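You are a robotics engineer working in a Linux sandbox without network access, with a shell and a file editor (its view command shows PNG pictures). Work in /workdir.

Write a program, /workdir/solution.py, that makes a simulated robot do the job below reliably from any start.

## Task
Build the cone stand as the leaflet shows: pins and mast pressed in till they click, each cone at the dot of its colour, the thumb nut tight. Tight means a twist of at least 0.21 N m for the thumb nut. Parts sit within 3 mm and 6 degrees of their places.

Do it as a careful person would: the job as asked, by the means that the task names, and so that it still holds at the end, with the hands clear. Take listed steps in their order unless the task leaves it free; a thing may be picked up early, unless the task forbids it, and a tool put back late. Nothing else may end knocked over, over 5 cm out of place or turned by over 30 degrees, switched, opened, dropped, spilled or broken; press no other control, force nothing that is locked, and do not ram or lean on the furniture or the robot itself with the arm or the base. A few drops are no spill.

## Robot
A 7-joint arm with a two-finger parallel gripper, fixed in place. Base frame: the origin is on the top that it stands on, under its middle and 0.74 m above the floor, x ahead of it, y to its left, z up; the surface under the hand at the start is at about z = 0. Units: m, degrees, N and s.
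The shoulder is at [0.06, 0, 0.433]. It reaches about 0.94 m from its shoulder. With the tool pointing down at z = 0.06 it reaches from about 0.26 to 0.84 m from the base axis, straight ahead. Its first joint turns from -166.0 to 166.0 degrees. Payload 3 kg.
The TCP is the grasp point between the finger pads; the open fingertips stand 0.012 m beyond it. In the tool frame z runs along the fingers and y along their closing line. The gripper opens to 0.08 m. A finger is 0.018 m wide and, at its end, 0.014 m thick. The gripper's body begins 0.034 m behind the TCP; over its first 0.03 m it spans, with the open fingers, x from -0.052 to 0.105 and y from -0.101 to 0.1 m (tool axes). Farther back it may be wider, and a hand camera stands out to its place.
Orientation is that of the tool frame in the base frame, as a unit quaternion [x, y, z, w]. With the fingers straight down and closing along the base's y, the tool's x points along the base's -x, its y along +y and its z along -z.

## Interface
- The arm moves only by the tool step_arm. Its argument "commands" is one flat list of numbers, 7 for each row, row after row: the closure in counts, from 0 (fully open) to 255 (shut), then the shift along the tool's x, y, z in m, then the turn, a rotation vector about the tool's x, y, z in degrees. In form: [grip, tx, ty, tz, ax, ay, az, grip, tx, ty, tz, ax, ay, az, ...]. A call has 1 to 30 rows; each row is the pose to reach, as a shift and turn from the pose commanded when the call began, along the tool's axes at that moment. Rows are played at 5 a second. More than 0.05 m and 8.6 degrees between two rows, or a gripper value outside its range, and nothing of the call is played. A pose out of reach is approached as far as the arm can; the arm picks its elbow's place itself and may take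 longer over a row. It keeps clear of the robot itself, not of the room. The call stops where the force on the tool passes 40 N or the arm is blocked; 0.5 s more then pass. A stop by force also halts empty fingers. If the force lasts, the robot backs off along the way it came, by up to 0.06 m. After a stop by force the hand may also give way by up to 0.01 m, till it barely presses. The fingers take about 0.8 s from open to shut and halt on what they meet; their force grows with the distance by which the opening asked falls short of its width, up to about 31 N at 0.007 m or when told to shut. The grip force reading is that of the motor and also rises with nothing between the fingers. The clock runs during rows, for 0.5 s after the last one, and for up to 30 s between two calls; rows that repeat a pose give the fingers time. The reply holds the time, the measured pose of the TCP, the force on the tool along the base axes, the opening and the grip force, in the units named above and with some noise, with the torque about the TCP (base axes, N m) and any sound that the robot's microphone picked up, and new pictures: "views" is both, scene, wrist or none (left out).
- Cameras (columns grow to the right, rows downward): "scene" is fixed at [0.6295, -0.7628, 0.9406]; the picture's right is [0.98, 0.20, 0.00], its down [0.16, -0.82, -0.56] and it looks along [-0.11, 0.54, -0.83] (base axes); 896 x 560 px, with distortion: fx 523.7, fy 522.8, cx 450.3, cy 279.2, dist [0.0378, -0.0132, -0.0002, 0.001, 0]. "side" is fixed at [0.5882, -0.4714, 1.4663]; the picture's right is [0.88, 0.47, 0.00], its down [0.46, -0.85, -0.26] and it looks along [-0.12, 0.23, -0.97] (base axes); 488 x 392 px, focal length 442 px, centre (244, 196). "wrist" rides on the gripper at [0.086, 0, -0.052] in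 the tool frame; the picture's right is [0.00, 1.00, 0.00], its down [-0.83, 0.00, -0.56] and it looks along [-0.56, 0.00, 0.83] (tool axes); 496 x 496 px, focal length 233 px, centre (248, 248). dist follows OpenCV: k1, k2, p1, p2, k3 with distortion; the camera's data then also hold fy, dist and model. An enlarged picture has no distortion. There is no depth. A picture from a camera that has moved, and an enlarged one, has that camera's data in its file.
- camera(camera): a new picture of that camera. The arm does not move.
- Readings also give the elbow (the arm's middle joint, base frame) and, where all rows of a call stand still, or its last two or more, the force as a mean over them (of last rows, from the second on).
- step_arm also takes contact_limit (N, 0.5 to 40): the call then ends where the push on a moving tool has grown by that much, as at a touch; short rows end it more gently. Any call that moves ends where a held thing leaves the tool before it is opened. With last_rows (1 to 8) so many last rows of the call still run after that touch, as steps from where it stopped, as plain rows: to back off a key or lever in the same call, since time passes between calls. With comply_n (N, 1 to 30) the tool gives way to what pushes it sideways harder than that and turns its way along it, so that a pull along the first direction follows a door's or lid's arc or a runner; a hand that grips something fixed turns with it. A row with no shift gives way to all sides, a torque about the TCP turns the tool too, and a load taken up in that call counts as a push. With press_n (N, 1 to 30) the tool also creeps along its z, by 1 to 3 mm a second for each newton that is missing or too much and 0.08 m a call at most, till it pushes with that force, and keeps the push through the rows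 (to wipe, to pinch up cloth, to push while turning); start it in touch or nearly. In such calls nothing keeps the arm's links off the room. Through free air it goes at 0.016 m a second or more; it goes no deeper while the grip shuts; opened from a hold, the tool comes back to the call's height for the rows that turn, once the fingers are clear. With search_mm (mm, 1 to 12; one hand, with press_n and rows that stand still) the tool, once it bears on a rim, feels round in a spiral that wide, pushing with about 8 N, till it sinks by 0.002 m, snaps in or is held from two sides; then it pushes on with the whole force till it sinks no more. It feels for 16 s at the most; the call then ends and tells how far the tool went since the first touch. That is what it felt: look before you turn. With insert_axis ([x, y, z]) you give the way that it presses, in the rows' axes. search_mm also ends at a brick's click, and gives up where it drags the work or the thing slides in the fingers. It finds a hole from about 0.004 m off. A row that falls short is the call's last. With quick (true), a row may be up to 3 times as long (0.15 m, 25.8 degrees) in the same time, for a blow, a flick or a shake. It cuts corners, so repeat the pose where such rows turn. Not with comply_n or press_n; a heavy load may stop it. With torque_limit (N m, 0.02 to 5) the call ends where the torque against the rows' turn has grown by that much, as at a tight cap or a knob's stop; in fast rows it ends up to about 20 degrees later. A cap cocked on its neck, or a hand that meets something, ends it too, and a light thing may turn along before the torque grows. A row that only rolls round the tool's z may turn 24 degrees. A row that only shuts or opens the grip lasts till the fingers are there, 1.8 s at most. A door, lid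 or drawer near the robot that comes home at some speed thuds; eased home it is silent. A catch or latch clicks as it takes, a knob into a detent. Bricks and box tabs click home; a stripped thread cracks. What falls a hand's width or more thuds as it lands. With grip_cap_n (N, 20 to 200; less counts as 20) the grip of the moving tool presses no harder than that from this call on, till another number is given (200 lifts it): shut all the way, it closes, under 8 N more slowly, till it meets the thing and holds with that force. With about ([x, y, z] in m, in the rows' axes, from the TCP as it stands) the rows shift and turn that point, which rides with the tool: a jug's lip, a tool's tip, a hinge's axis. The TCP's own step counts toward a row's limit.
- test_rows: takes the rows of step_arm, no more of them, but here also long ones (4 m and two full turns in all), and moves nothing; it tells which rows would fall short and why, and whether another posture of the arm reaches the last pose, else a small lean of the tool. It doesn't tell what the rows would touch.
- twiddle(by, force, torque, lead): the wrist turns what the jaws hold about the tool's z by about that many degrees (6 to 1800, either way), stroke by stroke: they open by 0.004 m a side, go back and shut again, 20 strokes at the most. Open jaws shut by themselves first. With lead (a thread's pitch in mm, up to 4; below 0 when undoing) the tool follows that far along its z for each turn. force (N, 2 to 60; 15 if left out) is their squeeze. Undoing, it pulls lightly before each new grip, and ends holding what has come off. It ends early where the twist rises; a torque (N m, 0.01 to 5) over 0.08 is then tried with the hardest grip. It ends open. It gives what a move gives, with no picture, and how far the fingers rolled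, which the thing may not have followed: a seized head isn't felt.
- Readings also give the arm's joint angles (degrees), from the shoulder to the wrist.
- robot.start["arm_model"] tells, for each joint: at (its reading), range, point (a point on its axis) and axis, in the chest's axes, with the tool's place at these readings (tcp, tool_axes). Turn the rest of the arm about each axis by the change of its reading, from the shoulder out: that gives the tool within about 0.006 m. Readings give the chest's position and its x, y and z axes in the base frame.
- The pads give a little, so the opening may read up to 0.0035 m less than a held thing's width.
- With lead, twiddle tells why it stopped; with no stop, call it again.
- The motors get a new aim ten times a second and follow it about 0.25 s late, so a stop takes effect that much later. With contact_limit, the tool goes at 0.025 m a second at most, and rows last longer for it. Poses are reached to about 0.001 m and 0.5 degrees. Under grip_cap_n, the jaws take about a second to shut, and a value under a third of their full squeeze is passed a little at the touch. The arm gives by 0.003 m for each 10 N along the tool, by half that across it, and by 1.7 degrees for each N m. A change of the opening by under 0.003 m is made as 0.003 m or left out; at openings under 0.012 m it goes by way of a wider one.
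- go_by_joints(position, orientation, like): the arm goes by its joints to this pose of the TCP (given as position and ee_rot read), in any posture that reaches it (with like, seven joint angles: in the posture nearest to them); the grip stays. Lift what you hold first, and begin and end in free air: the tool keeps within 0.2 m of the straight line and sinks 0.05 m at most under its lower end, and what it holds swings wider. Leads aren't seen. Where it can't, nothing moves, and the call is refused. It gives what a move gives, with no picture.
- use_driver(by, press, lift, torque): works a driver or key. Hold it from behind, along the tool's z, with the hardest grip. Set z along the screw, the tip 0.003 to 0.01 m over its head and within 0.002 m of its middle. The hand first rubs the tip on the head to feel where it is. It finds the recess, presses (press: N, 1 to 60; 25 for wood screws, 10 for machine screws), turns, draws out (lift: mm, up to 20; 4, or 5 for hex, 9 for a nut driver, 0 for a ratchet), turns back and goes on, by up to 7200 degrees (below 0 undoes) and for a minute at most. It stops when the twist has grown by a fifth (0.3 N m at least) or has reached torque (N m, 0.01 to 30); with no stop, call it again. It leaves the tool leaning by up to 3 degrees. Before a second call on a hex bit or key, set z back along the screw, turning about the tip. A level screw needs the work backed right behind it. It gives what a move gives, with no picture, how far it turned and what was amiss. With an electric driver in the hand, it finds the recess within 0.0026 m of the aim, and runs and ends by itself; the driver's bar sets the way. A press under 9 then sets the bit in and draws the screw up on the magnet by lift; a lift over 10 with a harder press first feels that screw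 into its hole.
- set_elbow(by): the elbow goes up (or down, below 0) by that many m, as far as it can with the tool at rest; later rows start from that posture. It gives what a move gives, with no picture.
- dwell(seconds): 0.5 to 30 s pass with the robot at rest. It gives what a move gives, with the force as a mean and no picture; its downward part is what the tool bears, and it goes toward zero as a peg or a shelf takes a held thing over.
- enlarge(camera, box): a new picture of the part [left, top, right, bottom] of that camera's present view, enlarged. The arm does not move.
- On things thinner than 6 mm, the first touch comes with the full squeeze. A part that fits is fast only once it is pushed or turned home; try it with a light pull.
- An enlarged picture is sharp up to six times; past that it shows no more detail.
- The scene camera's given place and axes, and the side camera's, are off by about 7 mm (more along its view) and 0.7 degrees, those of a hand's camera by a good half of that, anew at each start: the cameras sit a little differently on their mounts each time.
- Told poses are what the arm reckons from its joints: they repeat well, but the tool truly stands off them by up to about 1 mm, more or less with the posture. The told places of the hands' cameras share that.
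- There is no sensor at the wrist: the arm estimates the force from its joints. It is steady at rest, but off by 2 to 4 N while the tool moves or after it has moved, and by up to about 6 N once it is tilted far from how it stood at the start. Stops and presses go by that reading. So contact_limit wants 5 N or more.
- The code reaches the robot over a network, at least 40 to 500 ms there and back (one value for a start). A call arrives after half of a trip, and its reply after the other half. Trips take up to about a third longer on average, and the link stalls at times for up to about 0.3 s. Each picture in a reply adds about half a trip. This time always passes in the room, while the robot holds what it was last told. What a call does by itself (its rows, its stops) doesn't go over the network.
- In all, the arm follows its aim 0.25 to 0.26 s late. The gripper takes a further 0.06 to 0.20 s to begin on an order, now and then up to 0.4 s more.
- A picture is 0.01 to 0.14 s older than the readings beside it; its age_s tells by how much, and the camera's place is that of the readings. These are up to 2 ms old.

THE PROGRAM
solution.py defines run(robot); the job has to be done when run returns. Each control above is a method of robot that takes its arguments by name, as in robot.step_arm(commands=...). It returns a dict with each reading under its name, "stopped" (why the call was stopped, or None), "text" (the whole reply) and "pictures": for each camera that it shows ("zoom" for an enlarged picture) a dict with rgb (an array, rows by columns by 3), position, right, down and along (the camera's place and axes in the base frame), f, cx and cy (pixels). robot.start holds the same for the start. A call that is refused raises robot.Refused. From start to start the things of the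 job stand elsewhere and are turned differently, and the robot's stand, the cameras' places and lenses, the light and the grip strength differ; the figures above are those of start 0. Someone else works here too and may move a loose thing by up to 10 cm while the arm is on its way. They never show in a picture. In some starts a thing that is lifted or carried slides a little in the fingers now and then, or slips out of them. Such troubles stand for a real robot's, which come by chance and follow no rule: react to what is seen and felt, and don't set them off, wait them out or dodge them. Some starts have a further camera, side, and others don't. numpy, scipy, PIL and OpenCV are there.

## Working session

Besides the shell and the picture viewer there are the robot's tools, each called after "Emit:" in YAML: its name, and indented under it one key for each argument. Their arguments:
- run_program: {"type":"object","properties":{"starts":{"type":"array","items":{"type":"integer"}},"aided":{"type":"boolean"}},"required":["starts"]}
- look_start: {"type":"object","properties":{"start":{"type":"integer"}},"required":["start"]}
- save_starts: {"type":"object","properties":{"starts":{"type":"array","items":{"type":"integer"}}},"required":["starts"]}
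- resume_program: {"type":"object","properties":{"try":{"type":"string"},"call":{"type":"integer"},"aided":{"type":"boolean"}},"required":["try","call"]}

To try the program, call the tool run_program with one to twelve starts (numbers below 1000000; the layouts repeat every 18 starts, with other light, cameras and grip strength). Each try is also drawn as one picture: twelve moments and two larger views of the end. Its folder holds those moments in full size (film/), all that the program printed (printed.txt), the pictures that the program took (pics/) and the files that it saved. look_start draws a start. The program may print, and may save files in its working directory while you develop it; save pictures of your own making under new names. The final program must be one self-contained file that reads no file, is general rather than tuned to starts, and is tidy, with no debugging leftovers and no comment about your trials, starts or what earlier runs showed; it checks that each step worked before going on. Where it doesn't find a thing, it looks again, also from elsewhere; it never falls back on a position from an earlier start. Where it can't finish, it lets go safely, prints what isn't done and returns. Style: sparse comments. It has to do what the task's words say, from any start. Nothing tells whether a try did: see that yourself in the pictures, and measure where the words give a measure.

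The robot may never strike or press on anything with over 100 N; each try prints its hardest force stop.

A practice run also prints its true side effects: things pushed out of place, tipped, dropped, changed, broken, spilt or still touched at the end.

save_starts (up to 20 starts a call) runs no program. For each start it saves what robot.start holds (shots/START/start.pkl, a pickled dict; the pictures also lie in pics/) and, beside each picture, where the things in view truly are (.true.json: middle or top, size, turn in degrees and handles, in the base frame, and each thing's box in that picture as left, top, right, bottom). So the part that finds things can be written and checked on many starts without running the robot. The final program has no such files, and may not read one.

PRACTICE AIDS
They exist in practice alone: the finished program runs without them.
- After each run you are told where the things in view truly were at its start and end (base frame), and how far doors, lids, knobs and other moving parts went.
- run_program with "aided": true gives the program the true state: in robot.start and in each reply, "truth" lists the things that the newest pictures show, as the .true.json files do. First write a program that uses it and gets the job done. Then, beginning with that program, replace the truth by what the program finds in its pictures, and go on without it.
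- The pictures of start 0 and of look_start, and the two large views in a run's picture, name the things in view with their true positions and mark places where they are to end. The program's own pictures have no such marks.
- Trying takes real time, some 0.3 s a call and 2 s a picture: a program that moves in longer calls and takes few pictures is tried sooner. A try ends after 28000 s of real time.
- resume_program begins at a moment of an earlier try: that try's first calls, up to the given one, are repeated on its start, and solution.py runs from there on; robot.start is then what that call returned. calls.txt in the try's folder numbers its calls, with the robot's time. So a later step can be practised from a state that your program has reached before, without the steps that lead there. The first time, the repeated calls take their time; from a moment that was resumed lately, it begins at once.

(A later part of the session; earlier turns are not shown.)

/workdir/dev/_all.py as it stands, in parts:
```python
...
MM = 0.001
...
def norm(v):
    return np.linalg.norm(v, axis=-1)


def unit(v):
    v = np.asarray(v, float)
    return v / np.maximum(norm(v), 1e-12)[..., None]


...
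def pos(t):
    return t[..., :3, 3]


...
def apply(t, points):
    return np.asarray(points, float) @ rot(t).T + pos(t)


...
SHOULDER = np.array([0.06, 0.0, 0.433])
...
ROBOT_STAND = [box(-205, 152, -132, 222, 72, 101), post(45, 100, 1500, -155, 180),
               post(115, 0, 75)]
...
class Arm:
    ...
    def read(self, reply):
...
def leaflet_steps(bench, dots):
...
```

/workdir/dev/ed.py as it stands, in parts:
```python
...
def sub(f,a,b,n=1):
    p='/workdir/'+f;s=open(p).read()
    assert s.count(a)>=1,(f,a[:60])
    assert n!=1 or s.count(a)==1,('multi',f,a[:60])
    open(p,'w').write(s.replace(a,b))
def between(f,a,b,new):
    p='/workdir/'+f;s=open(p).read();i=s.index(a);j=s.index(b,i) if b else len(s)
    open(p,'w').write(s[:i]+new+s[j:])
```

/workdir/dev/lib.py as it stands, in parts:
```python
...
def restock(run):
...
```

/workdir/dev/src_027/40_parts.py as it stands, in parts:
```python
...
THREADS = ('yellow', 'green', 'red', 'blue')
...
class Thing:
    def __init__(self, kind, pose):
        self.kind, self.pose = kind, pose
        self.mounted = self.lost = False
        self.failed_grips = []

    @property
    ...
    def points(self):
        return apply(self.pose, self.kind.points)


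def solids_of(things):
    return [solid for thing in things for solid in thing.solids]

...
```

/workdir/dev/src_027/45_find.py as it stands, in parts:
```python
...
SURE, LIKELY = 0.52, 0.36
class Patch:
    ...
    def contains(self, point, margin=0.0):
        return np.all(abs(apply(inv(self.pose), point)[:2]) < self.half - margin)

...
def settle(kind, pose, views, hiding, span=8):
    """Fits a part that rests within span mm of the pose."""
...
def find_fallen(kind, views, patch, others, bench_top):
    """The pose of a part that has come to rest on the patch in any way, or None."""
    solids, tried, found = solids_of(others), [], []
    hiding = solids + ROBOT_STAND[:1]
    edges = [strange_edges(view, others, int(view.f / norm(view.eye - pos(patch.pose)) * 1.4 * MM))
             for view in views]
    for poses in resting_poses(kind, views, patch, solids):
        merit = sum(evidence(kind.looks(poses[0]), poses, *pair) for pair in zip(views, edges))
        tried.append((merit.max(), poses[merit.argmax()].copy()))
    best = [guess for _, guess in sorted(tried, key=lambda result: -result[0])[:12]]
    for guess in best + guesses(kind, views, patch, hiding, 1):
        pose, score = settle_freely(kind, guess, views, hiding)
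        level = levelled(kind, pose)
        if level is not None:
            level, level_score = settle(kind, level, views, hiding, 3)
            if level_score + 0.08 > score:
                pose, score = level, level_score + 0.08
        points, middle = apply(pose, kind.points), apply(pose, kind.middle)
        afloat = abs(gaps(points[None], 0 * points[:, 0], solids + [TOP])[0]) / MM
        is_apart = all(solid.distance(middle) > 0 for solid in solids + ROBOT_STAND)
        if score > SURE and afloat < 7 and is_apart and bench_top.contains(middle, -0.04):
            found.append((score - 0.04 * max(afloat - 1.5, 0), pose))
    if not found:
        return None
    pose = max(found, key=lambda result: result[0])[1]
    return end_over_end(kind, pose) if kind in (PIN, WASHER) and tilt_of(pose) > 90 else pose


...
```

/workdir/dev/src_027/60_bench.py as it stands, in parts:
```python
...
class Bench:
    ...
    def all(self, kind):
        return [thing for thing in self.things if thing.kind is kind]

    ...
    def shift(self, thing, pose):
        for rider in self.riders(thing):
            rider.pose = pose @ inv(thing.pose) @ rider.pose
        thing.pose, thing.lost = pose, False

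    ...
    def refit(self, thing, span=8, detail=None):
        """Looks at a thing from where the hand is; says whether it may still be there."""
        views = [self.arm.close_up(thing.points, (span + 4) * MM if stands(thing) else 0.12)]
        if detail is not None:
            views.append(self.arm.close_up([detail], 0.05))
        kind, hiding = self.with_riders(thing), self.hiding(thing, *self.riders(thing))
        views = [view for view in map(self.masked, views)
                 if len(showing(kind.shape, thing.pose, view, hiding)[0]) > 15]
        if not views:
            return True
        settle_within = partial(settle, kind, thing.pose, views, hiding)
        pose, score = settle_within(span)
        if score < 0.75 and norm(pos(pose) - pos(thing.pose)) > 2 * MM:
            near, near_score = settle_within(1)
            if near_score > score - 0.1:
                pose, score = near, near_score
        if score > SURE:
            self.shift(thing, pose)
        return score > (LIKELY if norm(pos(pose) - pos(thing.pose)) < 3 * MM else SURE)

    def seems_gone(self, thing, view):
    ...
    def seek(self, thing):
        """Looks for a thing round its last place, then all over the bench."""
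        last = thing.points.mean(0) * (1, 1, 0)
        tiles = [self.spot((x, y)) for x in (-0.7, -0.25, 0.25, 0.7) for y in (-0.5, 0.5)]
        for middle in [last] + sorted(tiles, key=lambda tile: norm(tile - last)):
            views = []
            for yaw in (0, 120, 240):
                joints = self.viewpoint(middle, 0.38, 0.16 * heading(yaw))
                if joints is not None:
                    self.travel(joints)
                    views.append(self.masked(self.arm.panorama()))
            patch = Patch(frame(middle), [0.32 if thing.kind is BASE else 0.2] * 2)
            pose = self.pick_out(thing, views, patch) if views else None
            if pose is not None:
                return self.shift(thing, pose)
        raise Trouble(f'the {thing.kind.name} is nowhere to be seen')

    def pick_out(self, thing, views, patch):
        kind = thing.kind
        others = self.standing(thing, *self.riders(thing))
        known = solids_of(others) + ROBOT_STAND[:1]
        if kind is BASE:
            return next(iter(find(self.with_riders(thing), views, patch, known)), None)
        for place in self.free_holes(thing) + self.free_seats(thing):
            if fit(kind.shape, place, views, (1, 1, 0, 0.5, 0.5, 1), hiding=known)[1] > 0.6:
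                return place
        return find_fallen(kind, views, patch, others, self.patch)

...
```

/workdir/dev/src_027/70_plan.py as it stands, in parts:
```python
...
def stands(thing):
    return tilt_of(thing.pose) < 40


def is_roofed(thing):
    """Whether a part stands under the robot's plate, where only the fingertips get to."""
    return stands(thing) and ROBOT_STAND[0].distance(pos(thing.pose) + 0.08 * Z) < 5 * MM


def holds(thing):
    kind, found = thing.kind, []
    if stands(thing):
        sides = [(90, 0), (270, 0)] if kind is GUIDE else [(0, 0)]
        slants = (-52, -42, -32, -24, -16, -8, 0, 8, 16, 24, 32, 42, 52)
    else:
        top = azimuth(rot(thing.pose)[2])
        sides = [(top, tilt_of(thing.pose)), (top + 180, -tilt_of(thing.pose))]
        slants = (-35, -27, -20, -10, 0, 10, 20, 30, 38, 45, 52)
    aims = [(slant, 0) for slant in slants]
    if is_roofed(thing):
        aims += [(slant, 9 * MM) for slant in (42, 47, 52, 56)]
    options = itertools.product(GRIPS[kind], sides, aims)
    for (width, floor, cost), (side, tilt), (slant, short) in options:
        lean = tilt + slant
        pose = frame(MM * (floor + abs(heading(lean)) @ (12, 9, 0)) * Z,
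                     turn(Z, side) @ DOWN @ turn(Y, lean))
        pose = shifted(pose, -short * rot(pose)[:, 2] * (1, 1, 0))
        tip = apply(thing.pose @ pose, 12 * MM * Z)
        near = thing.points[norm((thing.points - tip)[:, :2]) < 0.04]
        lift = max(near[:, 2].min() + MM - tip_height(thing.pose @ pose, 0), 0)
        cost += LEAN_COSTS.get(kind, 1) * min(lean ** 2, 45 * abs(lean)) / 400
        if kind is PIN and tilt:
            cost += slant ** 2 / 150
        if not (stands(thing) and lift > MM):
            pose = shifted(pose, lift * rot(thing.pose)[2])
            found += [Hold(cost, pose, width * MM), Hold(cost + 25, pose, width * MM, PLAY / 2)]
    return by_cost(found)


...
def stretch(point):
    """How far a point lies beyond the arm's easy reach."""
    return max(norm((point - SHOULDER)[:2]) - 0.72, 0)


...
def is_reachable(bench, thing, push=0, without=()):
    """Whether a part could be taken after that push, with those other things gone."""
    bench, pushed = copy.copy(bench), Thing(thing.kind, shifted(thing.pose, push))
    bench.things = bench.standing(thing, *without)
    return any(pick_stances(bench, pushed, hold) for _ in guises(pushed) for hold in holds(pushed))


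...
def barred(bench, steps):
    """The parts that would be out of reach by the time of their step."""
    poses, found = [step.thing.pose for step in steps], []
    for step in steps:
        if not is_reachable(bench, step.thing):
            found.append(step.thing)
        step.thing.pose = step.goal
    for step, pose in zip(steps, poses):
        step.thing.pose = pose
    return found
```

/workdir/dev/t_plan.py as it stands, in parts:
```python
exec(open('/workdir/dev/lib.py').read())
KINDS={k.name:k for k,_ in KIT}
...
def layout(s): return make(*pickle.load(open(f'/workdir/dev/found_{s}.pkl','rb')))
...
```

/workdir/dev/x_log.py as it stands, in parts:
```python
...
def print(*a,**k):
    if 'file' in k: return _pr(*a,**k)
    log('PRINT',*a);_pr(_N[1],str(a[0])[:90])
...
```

```bash
cd /workdir && cat > /tmp/e.py <<'E'
import sys;sys.path.insert(0,'/workdir/dev')
from ed import *
between('src/60_bench.py','        settle_within = partial(','        if score > SURE:\n            self.shift','''        pose, score = settle(kind, thing.pose, views, hiding, span)
        if score < 0.75:
            fits = [(pose, score), settle(kind, pose, views, hiding, 2),
                    settle(kind, thing.pose, views, hiding, 1)]
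            pose, score = max(fits, key=lambda result: result[1] - 0.1 * thing.is_off(result[0]))
''')
sub('src/60_bench.py','''        if score > SURE:
            self.shift(thing, pose)
        return score > (LIKELY if norm(pos(pose) - pos(thing.pose)) < 3 * MM else SURE)
''','''        if score > SURE:
            self.shift(thing, pose)
        return score > LIKELY and not thing.is_off(pose)
''')
sub('src/40_parts.py','''        return apply(self.pose, self.kind.points)
''','''        return apply(self.pose, self.kind.points)

    def is_off(self, pose):
        return norm(pos(pose) - pos(self.pose)) > 2.5 * MM
''')
sub('src/60_bench.py','''hiding=known)[1] > 0.6:''','''hiding=known)[1] > 0.42:''')
sub('src/60_bench.py','''        """Looks for a thing round its last place, then all over the bench."""
''','''        """Looks for a thing round its last place, then all over the bench; from other sides
        each time."""
        thing.searches += 1
''')
sub('src/60_bench.py','''            for yaw in (0, 120, 240):
''','''            for yaw in 45 * (thing.searches - 1) + np.array([0, 120, 240]):
''')
sub('src/40_parts.py','''        self.failed_grips = []
''','''        self.failed_grips, self.searches = [], 0
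''')
sub('src/45_find.py','''    hiding = solids + ROBOT_STAND[:1]
''','''    hiding = solids + ROBOT_STAND[:1]
    # The gaps along the bench's edges look like rods.
    margin = 0.02 if kind.colour == 'steel' else -0.04
''')
sub('src/45_find.py','bench_top.contains(middle, -0.04)','bench_top.contains(middle, margin)')
sub('src/70_plan.py','''    if is_roofed(thing):
        aims += [(slant, 9 * MM) for slant in (42, 47, 52, 56)]
''','''    if is_roofed(thing) or stands(thing) and stretch(pos(thing.pose)) > 0.08:
        aims += itertools.product((42, 47, 52, 56), (6 * MM, 9 * MM))
''')
sub('src/70_plan.py','''min(lean ** 2, 45 * abs(lean)) / 400
''','''min(lean ** 2, 45 * abs(lean)) / 400 + short / MM
''')
sub('src/70_plan.py','''"""Whether a part stands under the robot's plate, where only the fingertips get to."""''','''"""Whether a part stands under the robot's plate."""''')
sub('src/70_plan.py','''def holds(thing):
''','''def holds(thing):
    """The ways to hold a part; one that is hard to get at may be taken by the very fingertips."""
''')
sub('src/70_plan.py','''"""The parts that would be out of reach by the time of their step."""''','''"""The parts that would be out of reach, or nearly so, by the time of their step."""''')
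sub('src/70_plan.py','''        if not is_reachable(bench, step.thing):
            found''','''        outwards = unit((pos(step.thing.pose) - SHOULDER) * (1, 1, 0))
        if not all(is_reachable(bench, step.thing, by * outwards) for by in (0, 0.015)):
            found''')
E
python /tmp/e.py; cat > /tmp/b1.py <<'E'
import sys
sys.argv=['x']
__name__='x';exec(open('/workdir/dev/t_plan.py').read());__name__='__main__'
def f(s):
    b=layout(s) if s<18 else restock('028_start345677');return s,[(t.kind.name,pos(t.pose).round(2)[:2].tolist()) for t in barred(b,leaflet_steps(b,THREADS))]
from multiprocessing import Pool
with Pool(2) as p: print([r for r in p.map(f,range(19)) if r[1]])
E
python /tmp/b1.py; cut -c1-200 /tmp/plan.txt
```

```text
[(5, [('washer', [0.8, -0.37])]), (15, [('red cone', [0.9, 0.26])]), (18, [('washer', [0.8, -0.37])])]
 0  60s
 1  53s
 2  51s
 3  pin:-24:9+1  80s
 4  57s
 5 early blue early gree early wash 70s
 6  55s
 7  59s
 8  60s
 9  65s
10  57s
11  61s
12  seat:32:10+6  69s
13  52s
14  48s
15  52s
16  48s
17  48s
```

```bash
cd /workdir && ls && wc -l src/*.py && diff -r dev/src_027 src | head -300
```

```text
__pycache__
dev
pics
runs
shots
solution.py
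src
start0
v
   111 src/00_head.py
   213 src/10_kin.py
   134 src/20_view.py
   223 src/30_shape.py
   146 src/40_parts.py
   292 src/45_find.py
   216 src/50_arm.py
   275 src/60_bench.py
   331 src/70_plan.py
   381 src/80_job.py
  2322 total
diff -r dev/src_027/40_parts.py src/40_parts.py
30c30
<         self.failed_grips = []
---
>         self.failed_grips, self.searches = [], 0
38a39,41
> 
>     def is_off(self, pose):
>         return norm(pos(pose) - pos(self.pose)) > 2.5 * MM
diff -r dev/src_027/45_find.py src/45_find.py
174a175,176
>     # The gaps along the bench's edges look like rods.
>     margin = 0.02 if kind.colour == 'steel' else -0.04
191c193
<         if score > SURE and afloat < 7 and is_apart and bench_top.contains(middle, -0.04):
---
>         if score > SURE and afloat < 7 and is_apart and bench_top.contains(middle, margin):
diff -r dev/src_027/60_bench.py src/60_bench.py
196,201c196,200
<         settle_within = partial(settle, kind, thing.pose, views, hiding)
<         pose, score = settle_within(span)
<         if score < 0.75 and norm(pos(pose) - pos(thing.pose)) > 2 * MM:
<             near, near_score = settle_within(1)
<             if near_score > score - 0.1:
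<                 pose, score = near, near_score
---
>         pose, score = settle(kind, thing.pose, views, hiding, span)
>         if score < 0.75:
>             fits = [(pose, score), settle(kind, pose, views, hiding, 2),
>                     settle(kind, thing.pose, views, hiding, 1)]
>             pose, score = max(fits, key=lambda result: result[1] - 0.1 * thing.is_off(result[0]))
204c203
<         return score > (LIKELY if norm(pos(pose) - pos(thing.pose)) < 3 * MM else SURE)
---
>         return score > LIKELY and not thing.is_off(pose)
222c221,223
<         """Looks for a thing round its last place, then all over the bench."""
---
>         """Looks for a thing round its last place, then all over the bench; from other sides
>         each time."""
>         thing.searches += 1
227c228
<             for yaw in (0, 120, 240):
---
>             for yaw in 45 * (thing.searches - 1) + np.array([0, 120, 240]):
245c246
<             if fit(kind.shape, place, views, (1, 1, 0, 0.5, 0.5, 1), hiding=known)[1] > 0.6:
---
>             if fit(kind.shape, place, views, (1, 1, 0, 0.5, 0.5, 1), hiding=known)[1] > 0.42:
diff -r dev/src_027/70_plan.py src/70_plan.py
54c54
<     """Whether a part stands under the robot's plate, where only the fingertips get to."""
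---
>     """Whether a part stands under the robot's plate."""
58a59
>     """The ways to hold a part; one that is hard to get at may be taken by the very fingertips."""
68,69c69,70
<     if is_roofed(thing):
<         aims += [(slant, 9 * MM) for slant in (42, 47, 52, 56)]
---
>     if is_roofed(thing) or stands(thing) and stretch(pos(thing.pose)) > 0.08:
>         aims += itertools.product((42, 47, 52, 56), (6 * MM, 9 * MM))
79c80
<         cost += LEAN_COSTS.get(kind, 1) * min(lean ** 2, 45 * abs(lean)) / 400
---
>         cost += LEAN_COSTS.get(kind, 1) * min(lean ** 2, 45 * abs(lean)) / 400 + short / MM
319c320
<     """The parts that would be out of reach by the time of their step."""
---
>     """The parts that would be out of reach, or nearly so, by the time of their step."""
322c323,324
<         if not is_reachable(bench, step.thing):
---
>         outwards = unit((pos(step.thing.pose) - SHOULDER) * (1, 1, 0))
>         if not all(is_reachable(bench, step.thing, by * outwards) for by in (0, 0.015)):
```

```bash
cd /workdir && cat src/70_plan.py
```

```text
# ---------------------------------------------------------------- choosing grips

# A part's width where it is taken, the height that the fingertips stay above, and a cost.
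GRIPS = {PIN: [(8, 66, 0), (8, 76, 0.7), (8, 54, 8), (8, 41, 12)],
         MAST: [(10, 181, 0), (14, 145, 3), (14, 100, 12), (14, 45, 18)],
         SEAT: [(30, 5, 0), (56, -10, 3)], GUIDE: [(24, 2, 0)], WASHER: [(22, 1.2, 0)],
         NUT: [(27.5, 4, 0)],
         **dict.fromkeys(CONES, [(46, 72, 0), (46, 80, 1), (48, 50, 3), (51, 25, 12), (53, 8, 18)])}
# The leans of the hand at which a part can be fitted; leaning back, the camera cannot tell
# how a rod stands.
FITTING_LEANS = {NUT: (-4, 4), SEAT: (-60, 60), PIN: (-44, 110), MAST: (-44, 110)}
# The tilt from which a part that is let go falls back onto its foot.
RIGHTS_ITSELF = {SEAT: 60, GUIDE: 70, WASHER: 55, NUT: 40}
LEAN_COSTS = {SEAT: 0.3, MAST: 2, WASHER: 2, NUT: 2}
PLAY = 16 * MM


class Step:
    """A part, its place on a thing, what it goes onto there and how deep it engages that."""

    def __init__(self, thing, base, place, onto, depth):
        self.thing, self.base, self.onto, self.depth = thing, base, onto, depth * MM
        self.place = frame(MM * np.array(place))

    @property
    def goal(self):
        return self.base.pose @ self.place


class Hold:
    """The tool's pose in a part's frame, the part's width there, and the fingers' opening."""

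    def __init__(self, cost, pose, width, play=PLAY):
        self.cost, self.pose, self.width, self.opening = cost, pose, width, width + play
        self.lean = np.degrees(np.arctan2(pose[2, 0], -pose[2, 2]))


class Stance:
    """A pose of the tool, the straight way out of it, and the posture at the end of that way."""

    def __init__(self, cost, tool, way, joints):
        self.cost, self.tool, self.way, self.joints = cost, tool, way, joints


def by_cost(options):
    return sorted(options, key=lambda option: option.cost)


def stands(thing):
    return tilt_of(thing.pose) < 40


def is_roofed(thing):
    """Whether a part stands under the robot's plate."""
    return stands(thing) and ROBOT_STAND[0].distance(pos(thing.pose) + 0.08 * Z) < 5 * MM


def holds(thing):
    """The ways to hold a part; one that is hard to get at may be taken by the very fingertips."""
    kind, found = thing.kind, []
    if stands(thing):
        sides = [(90, 0), (270, 0)] if kind is GUIDE else [(0, 0)]
        slants = (-52, -42, -32, -24, -16, -8, 0, 8, 16, 24, 32, 42, 52)
    else:
        top = azimuth(rot(thing.pose)[2])
        sides = [(top, tilt_of(thing.pose)), (top + 180, -tilt_of(thing.pose))]
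        slants = (-35, -27, -20, -10, 0, 10, 20, 30, 38, 45, 52)
    aims = [(slant, 0) for slant in slants]
    if is_roofed(thing) or stands(thing) and stretch(pos(thing.pose)) > 0.08:
        aims += itertools.product((42, 47, 52, 56), (6 * MM, 9 * MM))
    options = itertools.product(GRIPS[kind], sides, aims)
    for (width, floor, cost), (side, tilt), (slant, short) in options:
        lean = tilt + slant
        pose = frame(MM * (floor + abs(heading(lean)) @ (12, 9, 0)) * Z,
                     turn(Z, side) @ DOWN @ turn(Y, lean))
        pose = shifted(pose, -short * rot(pose)[:, 2] * (1, 1, 0))
        tip = apply(thing.pose @ pose, 12 * MM * Z)
        near = thing.points[norm((thing.points - tip)[:, :2]) < 0.04]
        lift = max(near[:, 2].min() + MM - tip_height(thing.pose @ pose, 0), 0)
        cost += LEAN_COSTS.get(kind, 1) * min(lean ** 2, 45 * abs(lean)) / 400 + short / MM
        if kind is PIN and tilt:
            cost += slant ** 2 / 150
        if not (stands(thing) and lift > MM):
            pose = shifted(pose, lift * rot(thing.pose)[2])
            found += [Hold(cost, pose, width * MM), Hold(cost + 25, pose, width * MM, PLAY / 2)]
    return by_cost(found)


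def crowding(gap):
    return np.where(gap > 2.5 * MM, 25 * MM / np.maximum(gap, MM), np.inf)


def stretch(point):
    """How far a point lies beyond the arm's easy reach."""
    return max(norm((point - SHOULDER)[:2]) - 0.72, 0)


def stances(tools, ways, opening, load, others, supports):
    """The usable ones of the poses, the easiest first. The fingers and the load may come
    near the supports."""
    ways = np.broadcast_to(ways, pos(tools).shape)

    def usable(joints, tools, ways):
        cost, (gap, palm_gap) = awkwardness(joints), np.ones((2, len(tools)))
        for share in (0, 0.1, 0.25, 0.45, 0.7, 1):
            live = np.isfinite(cost + crowding(gap) + crowding(palm_gap))
            if not live.any():
                return []
            q = joints[live] = follow(joints[live], shifted(tools[live], share * ways[live]))
            gap[live] = np.minimum(gap[live], clearance(q, others, opening, load))
            palm_gap[live] = np.minimum(palm_gap[live], clearance(q, supports, None))
        cost = np.maximum(cost, awkwardness(joints)) + crowding(gap) + 0.3 * crowding(palm_gap)
        return [Stance(*row) for row in zip(cost, tools, ways, joints) if np.isfinite(row[0])]

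    if not len(tools):
        return []
    free = np.isfinite(crowding(hand_clearance(tools, others, opening, load))
                       + crowding(hand_clearance(tools, supports, None)))
    if not free.any():
        return []
    tools, ways = tools[free], ways[free]
    found = usable(easy_posture(tools)[0], tools, ways)
    if all(stance.cost > 8 for stance in found):
        joints = postures(tools[:, None], LAST_JOINTS)
        which = np.nonzero(awkwardness(joints) < 14)
        which = tuple(index[::len(index) // 600 + 1] for index in which)
        found += usable(joints[which], tools[which[0]], ways[which[0]])
    return by_cost(found)


def pick_stances(bench, thing, hold):
    kind, around = thing.kind, bench.solids(thing)
    beds = [solid for solid in around if solid.distance(thing.points).min() < 4 * MM]
    if stands(thing):
        tools = thing.pose @ spins(kind.period) @ hold.pose
        is_free = all(bed.top < thing.points[:, 2].min() + 5 * MM for bed in beds)
        draw = is_free * np.clip(stretch(pos(thing.pose)), 0.05, 0.12)
        ahead = unit(rot(tools)[:, :, 2] * (1, 1, 0))
        ways = [0.06 * Z - draw * ahead]
        if is_roofed(thing):
            ways.append(8 * MM * Z - 0.08 * ahead)
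    else:
        rolls = [0] if kind.period else [0, -12, 12, -22, 22]
        tools = thing.pose @ frame(rot=turn(Z, rolls)) @ hold.pose
        if not kind.period and tilt_of(thing.pose) > 170:
            tools = thing.pose @ spins(0) @ hold.pose
        ways = [-0.075 * rot(tools)[:, :, 2]]
    ways.insert(0, np.tile(0.075 * Z, (len(tools), 1)))
    tools, ways = np.vstack([tools] * len(ways)), np.vstack(ways)

    def fingers_clear(share, balls, solids):
        return gaps(*placed_balls(shifted(tools, share * ways), balls), solids) > 0

    lifts = np.maximum(MM - tip_height(tools, hold.opening), 0)
    tools = shifted(tools, lifts[:, None] * Z)
    free = lifts < 0.12 * hold.width
    free &= fingers_clear(0, finger_balls(hold.width + 4 * MM), thing.solids)
    for share in np.arange(0, 0.7, 0.13):
        free &= fingers_clear(share, finger_balls(hold.opening), thing.solids + beds)
        free &= fingers_clear(share, finger_balls(hold.opening, TIP_CORNERS), beds)
    found = stances(tools[free], ways[free], hold.opening, apply(inv(hold.pose), kind.points),
                    [solid for solid in around if solid not in beds], [TOP] + thing.solids + beds)
    for stance in found:
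        stance.cost += 30 * stretch(pos(stance.tool) + stance.way)
        for off in (inv(failed) @ stance.tool for failed in thing.failed_grips):
            stance.cost += 8 * (norm(pos(off)) < 0.015 and norm(rotvec(rot(off))) < 18)
    return by_cost(found)


def short_of(step, hold):
    """How far above its place a part is let go: a seat slides the last bit down its pin,
    because the palm would meet the pin's end."""
    heights = np.arange(0, step.depth - 0.015, 2 * MM)
    if step.thing.kind is not SEAT or not step.onto:
        return 0
    palms = placed_balls(shifted(step.goal @ hold.pose, heights[:, None] * Z), PALM_BALLS)
    return heights[np.argmax(gaps(*palms, solids_of(step.onto)) > 4 * MM)]


def put_stances(bench, step, hold):
    kind, fall = step.thing.kind, short_of(step, hold)
    least, most = FITTING_LEANS.get(kind, (-110, 110))
    if step.onto and not least < hold.lean < most:
        return []
    found = stances(shifted(step.goal, fall * Z) @ spins(kind.period) @ hold.pose,
                    (step.depth - fall + 0.04) * Z, hold.width + PLAY,
                    apply(inv(hold.pose), kind.points), bench.solids(step.thing, *step.onto),
                    [TOP] + solids_of(step.onto))
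    for stance in found:
        stance.cost += 60 * fall
    return found


def remoteness(points):
    off = abs(norm(points[..., :2]) - 0.55)
    return 0.2 * off + np.maximum(off - 0.15, 0)


def free_spots(bench, thing, needed):
    spots = Patch(bench.patch.pose, bench.patch.half - 0.1).cells(0.05).reshape(-1, 3)
    room = np.min([solid.distance(spots) for solid in bench.solids(thing)], 0)
    return spots[np.argsort(remoteness(spots) - np.minimum(room, needed))[:12:4]]


def lay_bys(bench, thing):
    """Steps that stand a part somewhere else, from where it can be taken anew."""
    steps = [Step(thing, Thing(RACK, hole), (0, 0, 0), bench.all(RACK), 30)
             for hole in bench.free_holes(thing) if norm(pos(hole) - pos(thing.pose)) > 0.01]
    if thing.kind is not PIN:
        for spot in free_spots(bench, thing, thing.kind.radius + 0.12):
            site = Thing(thing.kind, upright(*spot, yaw_of(thing.pose)))
            steps.append(Step(thing, site, (0, 0, 0), [], 0))
    return steps


def rest_stances(bench, thing, hold):
    """Ways to lay a part on a free spot, so that it falls onto its foot or else lies still."""
    kind, load = thing.kind, apply(inv(hold.pose), thing.kind.points)

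    def unrest(slant):
        tilt = abs(wrap(hold.lean - slant))
        return tilt / 20 if tilt < RIGHTS_ITSELF.get(kind, 0) else 8 + abs(tilt - kind.lying) / 2

    spots = frame(free_spots(bench, thing, 0.18))[:, None] @ spins(15)
    for slant in sorted(range(-40, 61, 5), key=unrest):
        attitude = DOWN @ turn(Y, slant)
        points = load @ attitude.T
        tool = frame(-np.append(points.mean(0)[:2], points[:, 2].min()), attitude)
        tool = shifted(tool, max(-tip_height(tool, hold.width), 0) * Z)
        found = stances((spots @ tool).reshape(-1, 4, 4), 0.06 * Z, hold.width + PLAY, load,
                        bench.solids(thing), [TOP])
        for stance in found:
            stance.cost += unrest(slant)
        if found:
            return found
    return []


def plan(bench, thing, puts):
    """The best hold and stance in which to pick a part up; puts tells how a hold can end."""
    options = []
    for hold in holds(thing):
        if hold.cost > min([np.inf] + [option[0] for option in options]):
            break
        picks = pick_stances(bench, thing, hold)
        for put in picks and puts(hold)[:1]:
            options += [(hold.cost + put.cost + pick.cost, hold, pick) for pick in picks[:5:2]]
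    for _, hold, pick in sorted(options, key=lambda option: option[0])[:12]:
        if bench.way(bench.arm.joints, pick.joints):
            return hold, pick
    return None


def guises(thing):
    """Sets a part in turn to each pose that looks the same: a pin has no upper end."""
    yield
    if thing.kind is PIN and not stands(thing):
        thing.pose = end_over_end(PIN, thing.pose)
        yield


def choose_grip(bench, step):
    """A grip that takes the part to its place, or else to a spot for a new grip."""
    thing = step.thing
    ends = [partial(put_stances, bench, other) for other in [step] + lay_bys(bench, thing)]
    plans = (plan(bench, thing, puts)
             for puts in ends + [partial(rest_stances, bench, thing)] for _ in guises(thing))
    return next(filter(None, plans), None)


def is_reachable(bench, thing, push=0, without=()):
    """Whether a part could be taken after that push, with those other things gone."""
    bench, pushed = copy.copy(bench), Thing(thing.kind, shifted(thing.pose, push))
    bench.things = bench.standing(thing, *without)
    return any(pick_stances(bench, pushed, hold) for _ in guises(pushed) for hold in holds(pushed))


def blocker(bench, thing):
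    """A loose part that has to go before this one can be taken, if that would help."""
    loose = [other for other in bench.standing(thing)
             if other.kind in GRIPS and other.kind is not PIN and not other.mounted]
    hand = 0.9 * thing.points.mean(0) + 0.1 * Z
    loose.sort(key=lambda other: norm(other.points - hand).min())
    if is_reachable(bench, thing, without=loose[:4]):
        for count in range(1, 5):
            for group in itertools.combinations(loose[:4], count):
                if is_reachable(bench, thing, without=group):
                    return next((other for other in group if is_reachable(bench, other)), None)
    return None


def sweeps(bench, thing):
    """Stances from which the shut fingers can push a part into the open, each with the push."""
    points, around = thing.points, bench.solids(thing)
    middle, floor = points.mean(0), max(points[:, 2].min(), 0)
    walls = [solid for solid in around + ROBOT_STAND if solid.top > floor + 5 * MM]
    at_rest = min(gaps(points[None], 0 * points[:, 0], walls)[0], 0)
    height = max(floor + 3 * MM, 0 if stands(thing) else middle[2] - 8 * MM)
    leans = [frame(rot=DOWN @ turn(Y, slant) @ turn(X, roll))
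             for slant in (-20, 0, 20, 35, 48) for roll in (0, -20, 20)]
    hands = (spins(15)[:, None] @ leans @ frame(-12 * MM * Z)).reshape(-1, 4, 4)
    hands = shifted(hands, -tip_height(hands, 0)[:, None] * Z)
    bearings = azimuth(rot(thing.pose)[:, 2]) + np.arange(0, 360, 15)
    for length, way in itertools.product((0.05, 0.1, 0.17), heading(bearings)):
        path = points + np.linspace(0, length, 16)[:, None, None] * way
        if (gaps(path, 0 * points[:, 0], walls).min() < at_rest - 2 * MM
                or not bench.patch.contains(middle + length * way, 0.08)):
            continue
        line = middle - np.arange(0, 0.2, 2 * MM)[:, None] * way
        behind = line[np.argmax(norm((line[:, None] - points)[..., :2]).min(1) > 0.024)]
        starts, push = shifted(hands, behind * (1, 1, 0) + height * Z), (length + 0.02) * way
        found = stances(starts, push, 0, None, around, [TOP])
        if found and is_reachable(bench, thing, length * way):
            starts = np.array([stance.tool for stance in found[:20]])
            for stance in stances(starts, 0.07 * Z, 0, None, around, [TOP] + thing.solids)[:3]:
                yield stance, push


def barred(bench, steps):
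    """The parts that would be out of reach, or nearly so, by the time of their step."""
    poses, found = [step.thing.pose for step in steps], []
    for step in steps:
        outwards = unit((pos(step.thing.pose) - SHOULDER) * (1, 1, 0))
        if not all(is_reachable(bench, step.thing, by * outwards) for by in (0, 0.015)):
            found.append(step.thing)
        step.thing.pose = step.goal
    for step, pose in zip(steps, poses):
        step.thing.pose = pose
    return found
```

```bash
cd /workdir && cat src/80_job.py
```

```text
# ---------------------------------------------------------------- the job

TIGHT = 0.25
# How far short of its place a part may stop before it is pressed or screwed home.
LEEWAY = {PIN: 9 * MM, MAST: 9 * MM, NUT: 9.5 * MM}
# Where a part that does not go in is tried next, in mm along and across the pads.
HOPS = [(0, 0), (1.6, 0), (-1.6, 0), (0.8, 1.3), (-0.8, -1.3), (0.8, -1.3), (-0.8, 1.3),
        (3.4, 0), (-3.4, 0)]


def leaflet_steps(bench, dots):
    base, mast, guide, washer, nut = (bench.all(k)[0] for k in (BASE, MAST, GUIDE, WASHER, NUT))
    cones = [bench.all(CONES[THREADS.index(colour)])[0] for colour in dots]
    posts = list(zip(BOSSES, bench.all(PIN)[::-1], bench.all(SEAT), cones))
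    return (
        [Step(pin, base, (x, BOSS_Y, FOOT), [base], 16) for x, pin, _, _ in posts]
        + [Step(seat, base, (x, BOSS_Y, 26), [pin, base], 84) for x, pin, seat, _ in posts]
        + [Step(cone, base, (x, BOSS_Y, 30), [pin, seat, base], 80) for x, pin, seat, cone in posts]
        + [Step(mast, base, (0, SOCKET_Y, FOOT), [base], 28),
           Step(guide, base, (0, SOCKET_Y, SHOULDER_Z), [mast], 39),
           Step(washer, base, (0, SOCKET_Y, SHOULDER_Z + 20), [mast, guide], 19),
           Step(nut, base, (0, SOCKET_Y, SHOULDER_Z + 28), [mast, guide, washer], 11)])


class Builder:
    def __init__(self, robot):
        self.arm = Arm(robot)
        self.bench = Bench(self.arm)
        self.way_out, self.presses, self.twist = None, 0, 0

    def bring_within_reach(self, thing):
        """Moves a part to a free spot, and before it those that stand in the way."""
        bench = self.bench
        for _ in range(4):
            if is_reachable(bench, thing):
                return self.move_aside(thing)
            self.move_aside(blocker(bench, thing))

    def move_aside(self, thing):
        if thing and thing.kind is not PIN:
            self.carry_out(lay_bys(self.bench, thing)[0])

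    def make_room(self, thing):
        other = blocker(self.bench, thing)
        if other:
            self.move_aside(other)
        else:
            self.sweep(thing)

    def carry_out(self, step):
        thing = step.thing
        self.arm.sounds, self.presses = '', 0
        for attempt in range(1, 13):
            try:
                if attempt % 4 == 0 and not self.is_engaged(step):
                    self.start_afresh(thing)
                if thing.lost:
                    self.trace(step)
                if not self.is_engaged(step):
                    self.fetch(step)
                    self.secure(step, self.put(step))
                elif thing.kind in LEEWAY or not self.is_home(step):
                    self.secure(step, self.retake(step))
                return self.inspect(step)
            except Trouble as trouble:
                print(f'{thing.kind.name}: {trouble}')
                self.recover()
        raise Trouble(f'the {thing.kind.name} could not be fitted')

    def start_afresh(self, thing):
        if self.bench.held:
            self.lay_down()
        thing.lost = True

    def secure(self, step, home):
        kind = step.thing.kind
        if kind in (PIN, MAST) and step.base.kind is BASE:
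            self.press(kind, home)
            if not (self.has_clicked(kind) or self.bench.check_hold()):
                raise Trouble('it has slid in the fingers')
        if kind is NUT and step.onto:
            self.tighten(step.thing, home)
        self.let_go()

    def trace(self, step):
        """Finds a part that has got away: on the way into its place, or on the bench."""
        is_near = norm((pos(step.thing.pose) - pos(step.goal))[:2]) < 0.05
        if not (is_near and self.look_over(step)):
            self.bench.seek(step.thing)

    def recover(self):
        arm, bench = self.arm, self.bench
        arm.call('dwell', seconds=1)
        if bench.held and arm.opening < 3 * MM:
            bench.carried().lost, bench.held = True, None
            arm.grip(OPEN / 2)
        if not (bench.held or arm.asked):
            arm.grip(arm.opening + PLAY)
        self.withdraw()
        if arm.knocks > 2:
            raise Trouble('the arm keeps meeting something that was not seen')

    def withdraw(self):
        goal, self.way_out = self.way_out, None
        return goal is not None and self.arm.line(goal, step=0.012)

    def let_go(self):
        arm, bench = self.arm, self.bench
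        if bench.held:
            bench.carried()
            bench.held = None
            arm.grip(arm.opening + PLAY)
        self.withdraw()

    def hold(self):
        return Hold(0, inv(self.bench.in_hand), self.arm.opening)

    def height(self, home):
        return (pos(self.arm.tool) - pos(home))[2]

    def is_engaged(self, step):
        thing, offset = step.thing, pos(step.thing.pose) - pos(step.goal)
        return (thing is not self.bench.held and not thing.lost and tilt_of(thing.pose) < 12
                and norm(offset[:2]) < 4 * MM and offset[2] < step.depth - 2 * MM)

    def fetch(self, step):
        """Gets the part into a hold in which it can be fitted."""
        bench, thing = self.bench, step.thing
        for _ in range(3):
            if not bench.held:
                bench.look_at(thing.points.mean(0) * (1, 1, 0), 0.4)
                bench.glance()
                choice = choose_grip(bench, step)
                if not choice:
                    self.make_room(thing)
                    raise Trouble('there was no room to grip it')
                self.take(thing, *choice)
                stopped = self.withdraw()
                if stopped:
                    raise Trouble(f'lifting it was stopped: {stopped}')
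            bench.check_hold()
            if put_stances(bench, step, self.hold()):
                return
            self.lay_by()
            if thing.lost:
                bench.seek(thing)
        raise Trouble('no hold suits its place')

    def sweep(self, thing):
        arm, bench = self.arm, self.bench
        for stance, push in itertools.islice(sweeps(bench, thing), 8):
            if bench.way(arm.joints, stance.joints):
                bench.travel(stance.joints)
                arm.grip(0)
                self.way_out, thing.lost = arm.aim, True
                if not arm.line(stance.tool, step=3 * MM, contact_limit=10):
                    arm.move_by(push, step=4 * MM, contact_limit=12)
                    self.way_out = shifted(arm.aim, 0.07 * Z - 0.1 * push)
                self.withdraw()
                return arm.grip(OPEN / 2)

    def lay_by(self):
        for step in lay_bys(self.bench, self.bench.held):
            if put_stances(self.bench, step, self.hold()):
                self.put(step)
                return self.let_go()
        return self.lay_down()

    def lay_down(self):
        """Lays the held part on the bench in whatever way the hold allows."""
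        arm, bench, thing = self.arm, self.bench, self.bench.held
        stance = bench.approach(rest_stances(bench, thing, self.hold()))
        self.way_out = arm.aim
        arm.line(shifted(stance.tool, -2 * MM * Z), step=4 * MM, contact_limit=8)
        self.let_go()
        thing.lost = True

    def take(self, thing, hold, stance):
        arm, bench = self.arm, self.bench
        relative = inv(thing.pose) @ stance.tool
        bench.travel(stance.joints)
        arm.asked = hold.opening
        for span, share in ((8, 0.6), (4, 0)):
            if not bench.refit(thing, span):
                thing.lost = True
                raise Trouble('it is no longer where it was')
            self.way_out = shifted(thing.pose @ relative, stance.way)
            goal = shifted(thing.pose @ relative, share * stance.way)
            stopped = arm.line(goal) if share else arm.line(goal, step=3 * MM, contact_limit=12)
            if stopped and (share or norm(pos(arm.tool) - pos(goal)) > 0.12 * hold.width):
                thing.failed_grips.append(stance.tool)
                raise Trouble(f'the hand did not get to it: {stopped}')
        arm.grip(0)
        if abs(arm.opening - hold.width) > 5 * MM:
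            arm.grip(hold.opening)
            thing.failed_grips.append(stance.tool)
            raise Trouble('the fingers missed it')
        bench.held, bench.in_hand = thing, inv(arm.tool) @ thing.pose
        bench.in_hand[1, 3] -= apply(bench.in_hand, pos(hold.pose) * Z)[1]

    def retake(self, step):
        """Takes hold of a part that has stopped short of its place."""
        choice = plan(self.bench, step.thing, partial(put_stances, self.bench, step))
        if not choice:
            raise Trouble('it cannot be reached where it sits')
        self.take(step.thing, *choice)
        home = shifted(self.arm.aim, (pos(step.goal) - pos(step.thing.pose)) * Z)
        return self.lower(step, home)

    def put(self, step):
        """Carries the held part to its place; returns the tool's pose with the part home."""
        arm, bench = self.arm, self.bench
        for _ in range(4):
            stance = bench.approach(put_stances(bench, step, self.hold()))
            spin = frame(rot=rot(inv(step.goal) @ stance.tool @ bench.in_hand))
            if self.is_as_known(step):
                hover = shifted(step.goal @ spin @ inv(bench.in_hand), (step.depth + 4 * MM) * Z)
                self.way_out = shifted(hover, 0.036 * Z)
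                if not arm.line(hover, step=0.01, rest=2) and self.is_as_known(step):
                    lag = pos((arm.aim - arm.tool) @ bench.in_hand) * (1, 1, 0)
                    home = step.goal @ spin @ inv(bench.in_hand)
                    return self.lower(step, shifted(home, 0.7 * lag * (0.7 < norm(lag) / MM < 4)))
                self.withdraw()
        raise Trouble('it does not stay still')

    def is_as_known(self, step):
        """Looks at the base and at the held part; says whether neither has moved much."""
        if step.base.kind is not BASE or self.bench.refit(step.base, 8, pos(step.goal)):
            return self.bench.check_hold()
        self.withdraw()
        self.bench.seek(step.base)
        return False

    def lower(self, step, home):
        """Lowers the held part till it is in, trying next to the place where it catches."""
        arm, kind, fall = self.arm, step.thing.kind, short_of(step, self.hold())
        across = unit(rot(home)[:, 1] * (1, 1, 0))
        level = self.height(home)
        for hop in MM * np.array(HOPS) * (2 if kind is PIN else 1):
            goal = shifted(home, hop[0] * np.cross(across, Z) + hop[1] * across)
            arm.line(shifted(arm.aim, (level - self.height(home)) * Z), shifted(goal, level * Z))
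            for _ in range(3):
                before = self.height(home)
                arm.line(shifted(goal, (fall or -2 * MM) * Z), step=3 * MM, contact_limit=10)
                if arm.opening < 3 * MM:
                    raise Trouble('it has left the fingers')
                if self.height(home) < fall + LEEWAY.get(kind, 3 * MM) or self.has_clicked(kind):
                    return goal
                if self.height(home) > min(before, step.depth) - MM:
                    break
                goal = shifted(goal, (pos(arm.tool) - pos(goal)) * (1, 1, 0))
            level = self.height(home) + 4 * MM
        raise Trouble('it does not go down')

    def has_clicked(self, kind):
        return kind in (PIN, MAST) and 'snap' in self.arm.sounds

    def press(self, kind, home):
        """Presses a rod in. The mast is kept from leaning, as it jerks upright when it clicks."""
        arm, touch = self.arm, pos(self.arm.tool)
        self.presses += 1
        for _ in range(20):
            clicked = self.has_clicked(kind)
            drift = (pos(arm.tool) - touch) * (1, 1, 0) * (kind is MAST and not clicked)
            if (arm.force[2] > (16 if clicked else 31) or self.height(home) < -4 * MM
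                    or arm.move_by(-1.5 * MM * Z - drift.clip(-0.6 * MM, 0.6 * MM), step=MM)):
                break
        arm.line(shifted(home, self.height(home) * Z))

    def tighten(self, nut, home):
        arm, opening = self.arm, self.arm.opening + PLAY
        self.bench.held, stud = None, frame(pos(home @ self.bench.in_hand))
        for spell in range(7):
            stopped = arm.call('twiddle', by=600, force=15, torque=1.2 * TIGHT, lead=1.0)
            arm.aim, arm.asked = arm.tool, opening
            # Square to the nut again, with the last joint in the middle of its range.
            spin = yaw_of(arm.tool) - yaw_of(home) + arm.joints[6] - LAST_JOINTS.mean()
            rest = stud @ upright(0, 0, max(self.height(home), 0), spin) @ inv(stud) @ home
            nut.pose, self.way_out = rest @ self.bench.in_hand, shifted(rest, 0.05 * Z)
            arm.line(rest)
            may_be_tight = (stopped or spell > 2) and self.height(home) < 3 * MM
            if may_be_tight and all(self.bears_twist() for _ in range(2)):
                return
        raise Trouble('it does not get tight')

    def bears_twist(self):
        """Rolls the shut fingers on towards the nut's next corner. The torque reading wanders
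        while the arm moves, so only its drop on letting go counts."""
        arm, rest, opening = self.arm, self.arm.aim, self.arm.asked
        least, self.twist = None, 0
        for roll in np.arange(1, 37) * 1.2:
            if least is None:
                arm.grip(0)
                least = arm.torque[2]
            if arm.line(rest @ upright(0, 0, 0, roll), rest=0):
                break
            held, least = arm.torque[2], min(least, arm.torque[2])
            if held - least > 1.3 * TIGHT:
                arm.grip(opening)
                least, self.twist = None, held - arm.torque[2]
            if self.twist > TIGHT:
                break
        arm.grip(opening)
        arm.line(rest)
        return self.twist > TIGHT

    def locate(self, step, view):
        """Looks for a part at its place or higher up on the way in; says whether it is there."""
        thing, hiding = step.thing, self.bench.hiding(step.thing)
        shape, slack = thing.kind.shape, (0.7, 0.7, 1.5, 0.7, 0.7, 2)
        pose, score = fit(shape, step.goal, [view], slack, hiding=hiding)
        if score < 0.75:
            higher = [search(shape, shifted(step.goal, up * Z), [view],
                             {0: (3, 1), 1: (3, 1), 2: (8, 1)}, hiding=hiding)
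                      for up in np.arange(6 * MM, step.depth + 6 * MM, 15 * MM)]
            fits = [fit(shape, guess, [view], slack, hiding=hiding) for guess in higher]
            pose, score = max([(pose, score + 0.06)] + fits, key=lambda result: result[1])
        if score > SURE:
            thing.pose = pose
        return score > SURE

    def is_home(self, step):
        off = inv(step.goal) @ step.thing.pose
        turned = abs(yaw_of(off)) * (step.thing.kind is GUIDE)
        return norm(pos(off)) < 2.5 * MM and max(tilt_of(off), turned) < 5

    def look_over(self, step):
        """Looks for a part at its place, from both sides of the base if need be."""
        arm, bench, thing = self.arm, self.bench, step.thing
        span = np.vstack([apply(shifted(step.goal, up * Z), thing.kind.points)
                          for up in (0, step.depth / 2)])
        seen = self.locate(step, arm.close_up(span))
        for side in (-90, 90):
            if not (seen and self.is_home(step)):
                bench.look_at(span.mean(0), 0.28, 0.15 * heading(yaw_of(step.goal) + side))
                if step.base.kind is BASE and not bench.refit(step.base):
                    bench.seek(step.base)
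                seen |= self.locate(step, arm.close_up(span))
        thing.lost = not seen
        return seen

    def inspect(self, step):
        if not (self.look_over(step) and self.is_home(step)):
            raise Trouble('it is not in its place')
        if self.presses in (1, 2) and not self.has_clicked(step.thing.kind):
            raise Trouble('it did not click')
        step.thing.mounted = step.base.kind is BASE
        if step.thing.mounted:
            step.thing.pose = step.goal

    def finish(self):
        """Puts down what the hand still holds and takes the hand clear."""
        arm, bench = self.arm, self.bench
        if bench.held:
            try:
                self.lay_by()
            except Trouble:
                self.way_out = arm.aim
                arm.move_by(-pos(arm.aim) * Z, step=5 * MM, contact_limit=8)
                self.let_go()
        for base in bench.all(BASE):
            bench.look_at(pos(base.pose) + 0.1 * Z, 0.4, 0.2 * heading(yaw_of(base.pose) - 90))


def run(robot):
    builder = Builder(robot)
    bench, steps = builder.bench, []
    try:
        steps = leaflet_steps(bench, bench.dot_colours(bench.refine_camera(bench.survey())))
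        for thing in barred(bench, steps):
            builder.bring_within_reach(thing)
        for step in steps:
            builder.carry_out(step)
        print(f'The stand is built; the thumb nut bore a twist of {builder.twist:.2f} N m.')
    except Exception as trouble:
        left = ', '.join(step.thing.kind.name for step in steps if not step.thing.mounted)
        print(f'Not finished: {trouble}. Still to be fitted: {left or "all parts"}.')
    try:
        builder.finish()
    except Trouble as trouble:
        print(f'The hand stays where it is: {trouble}.')
```

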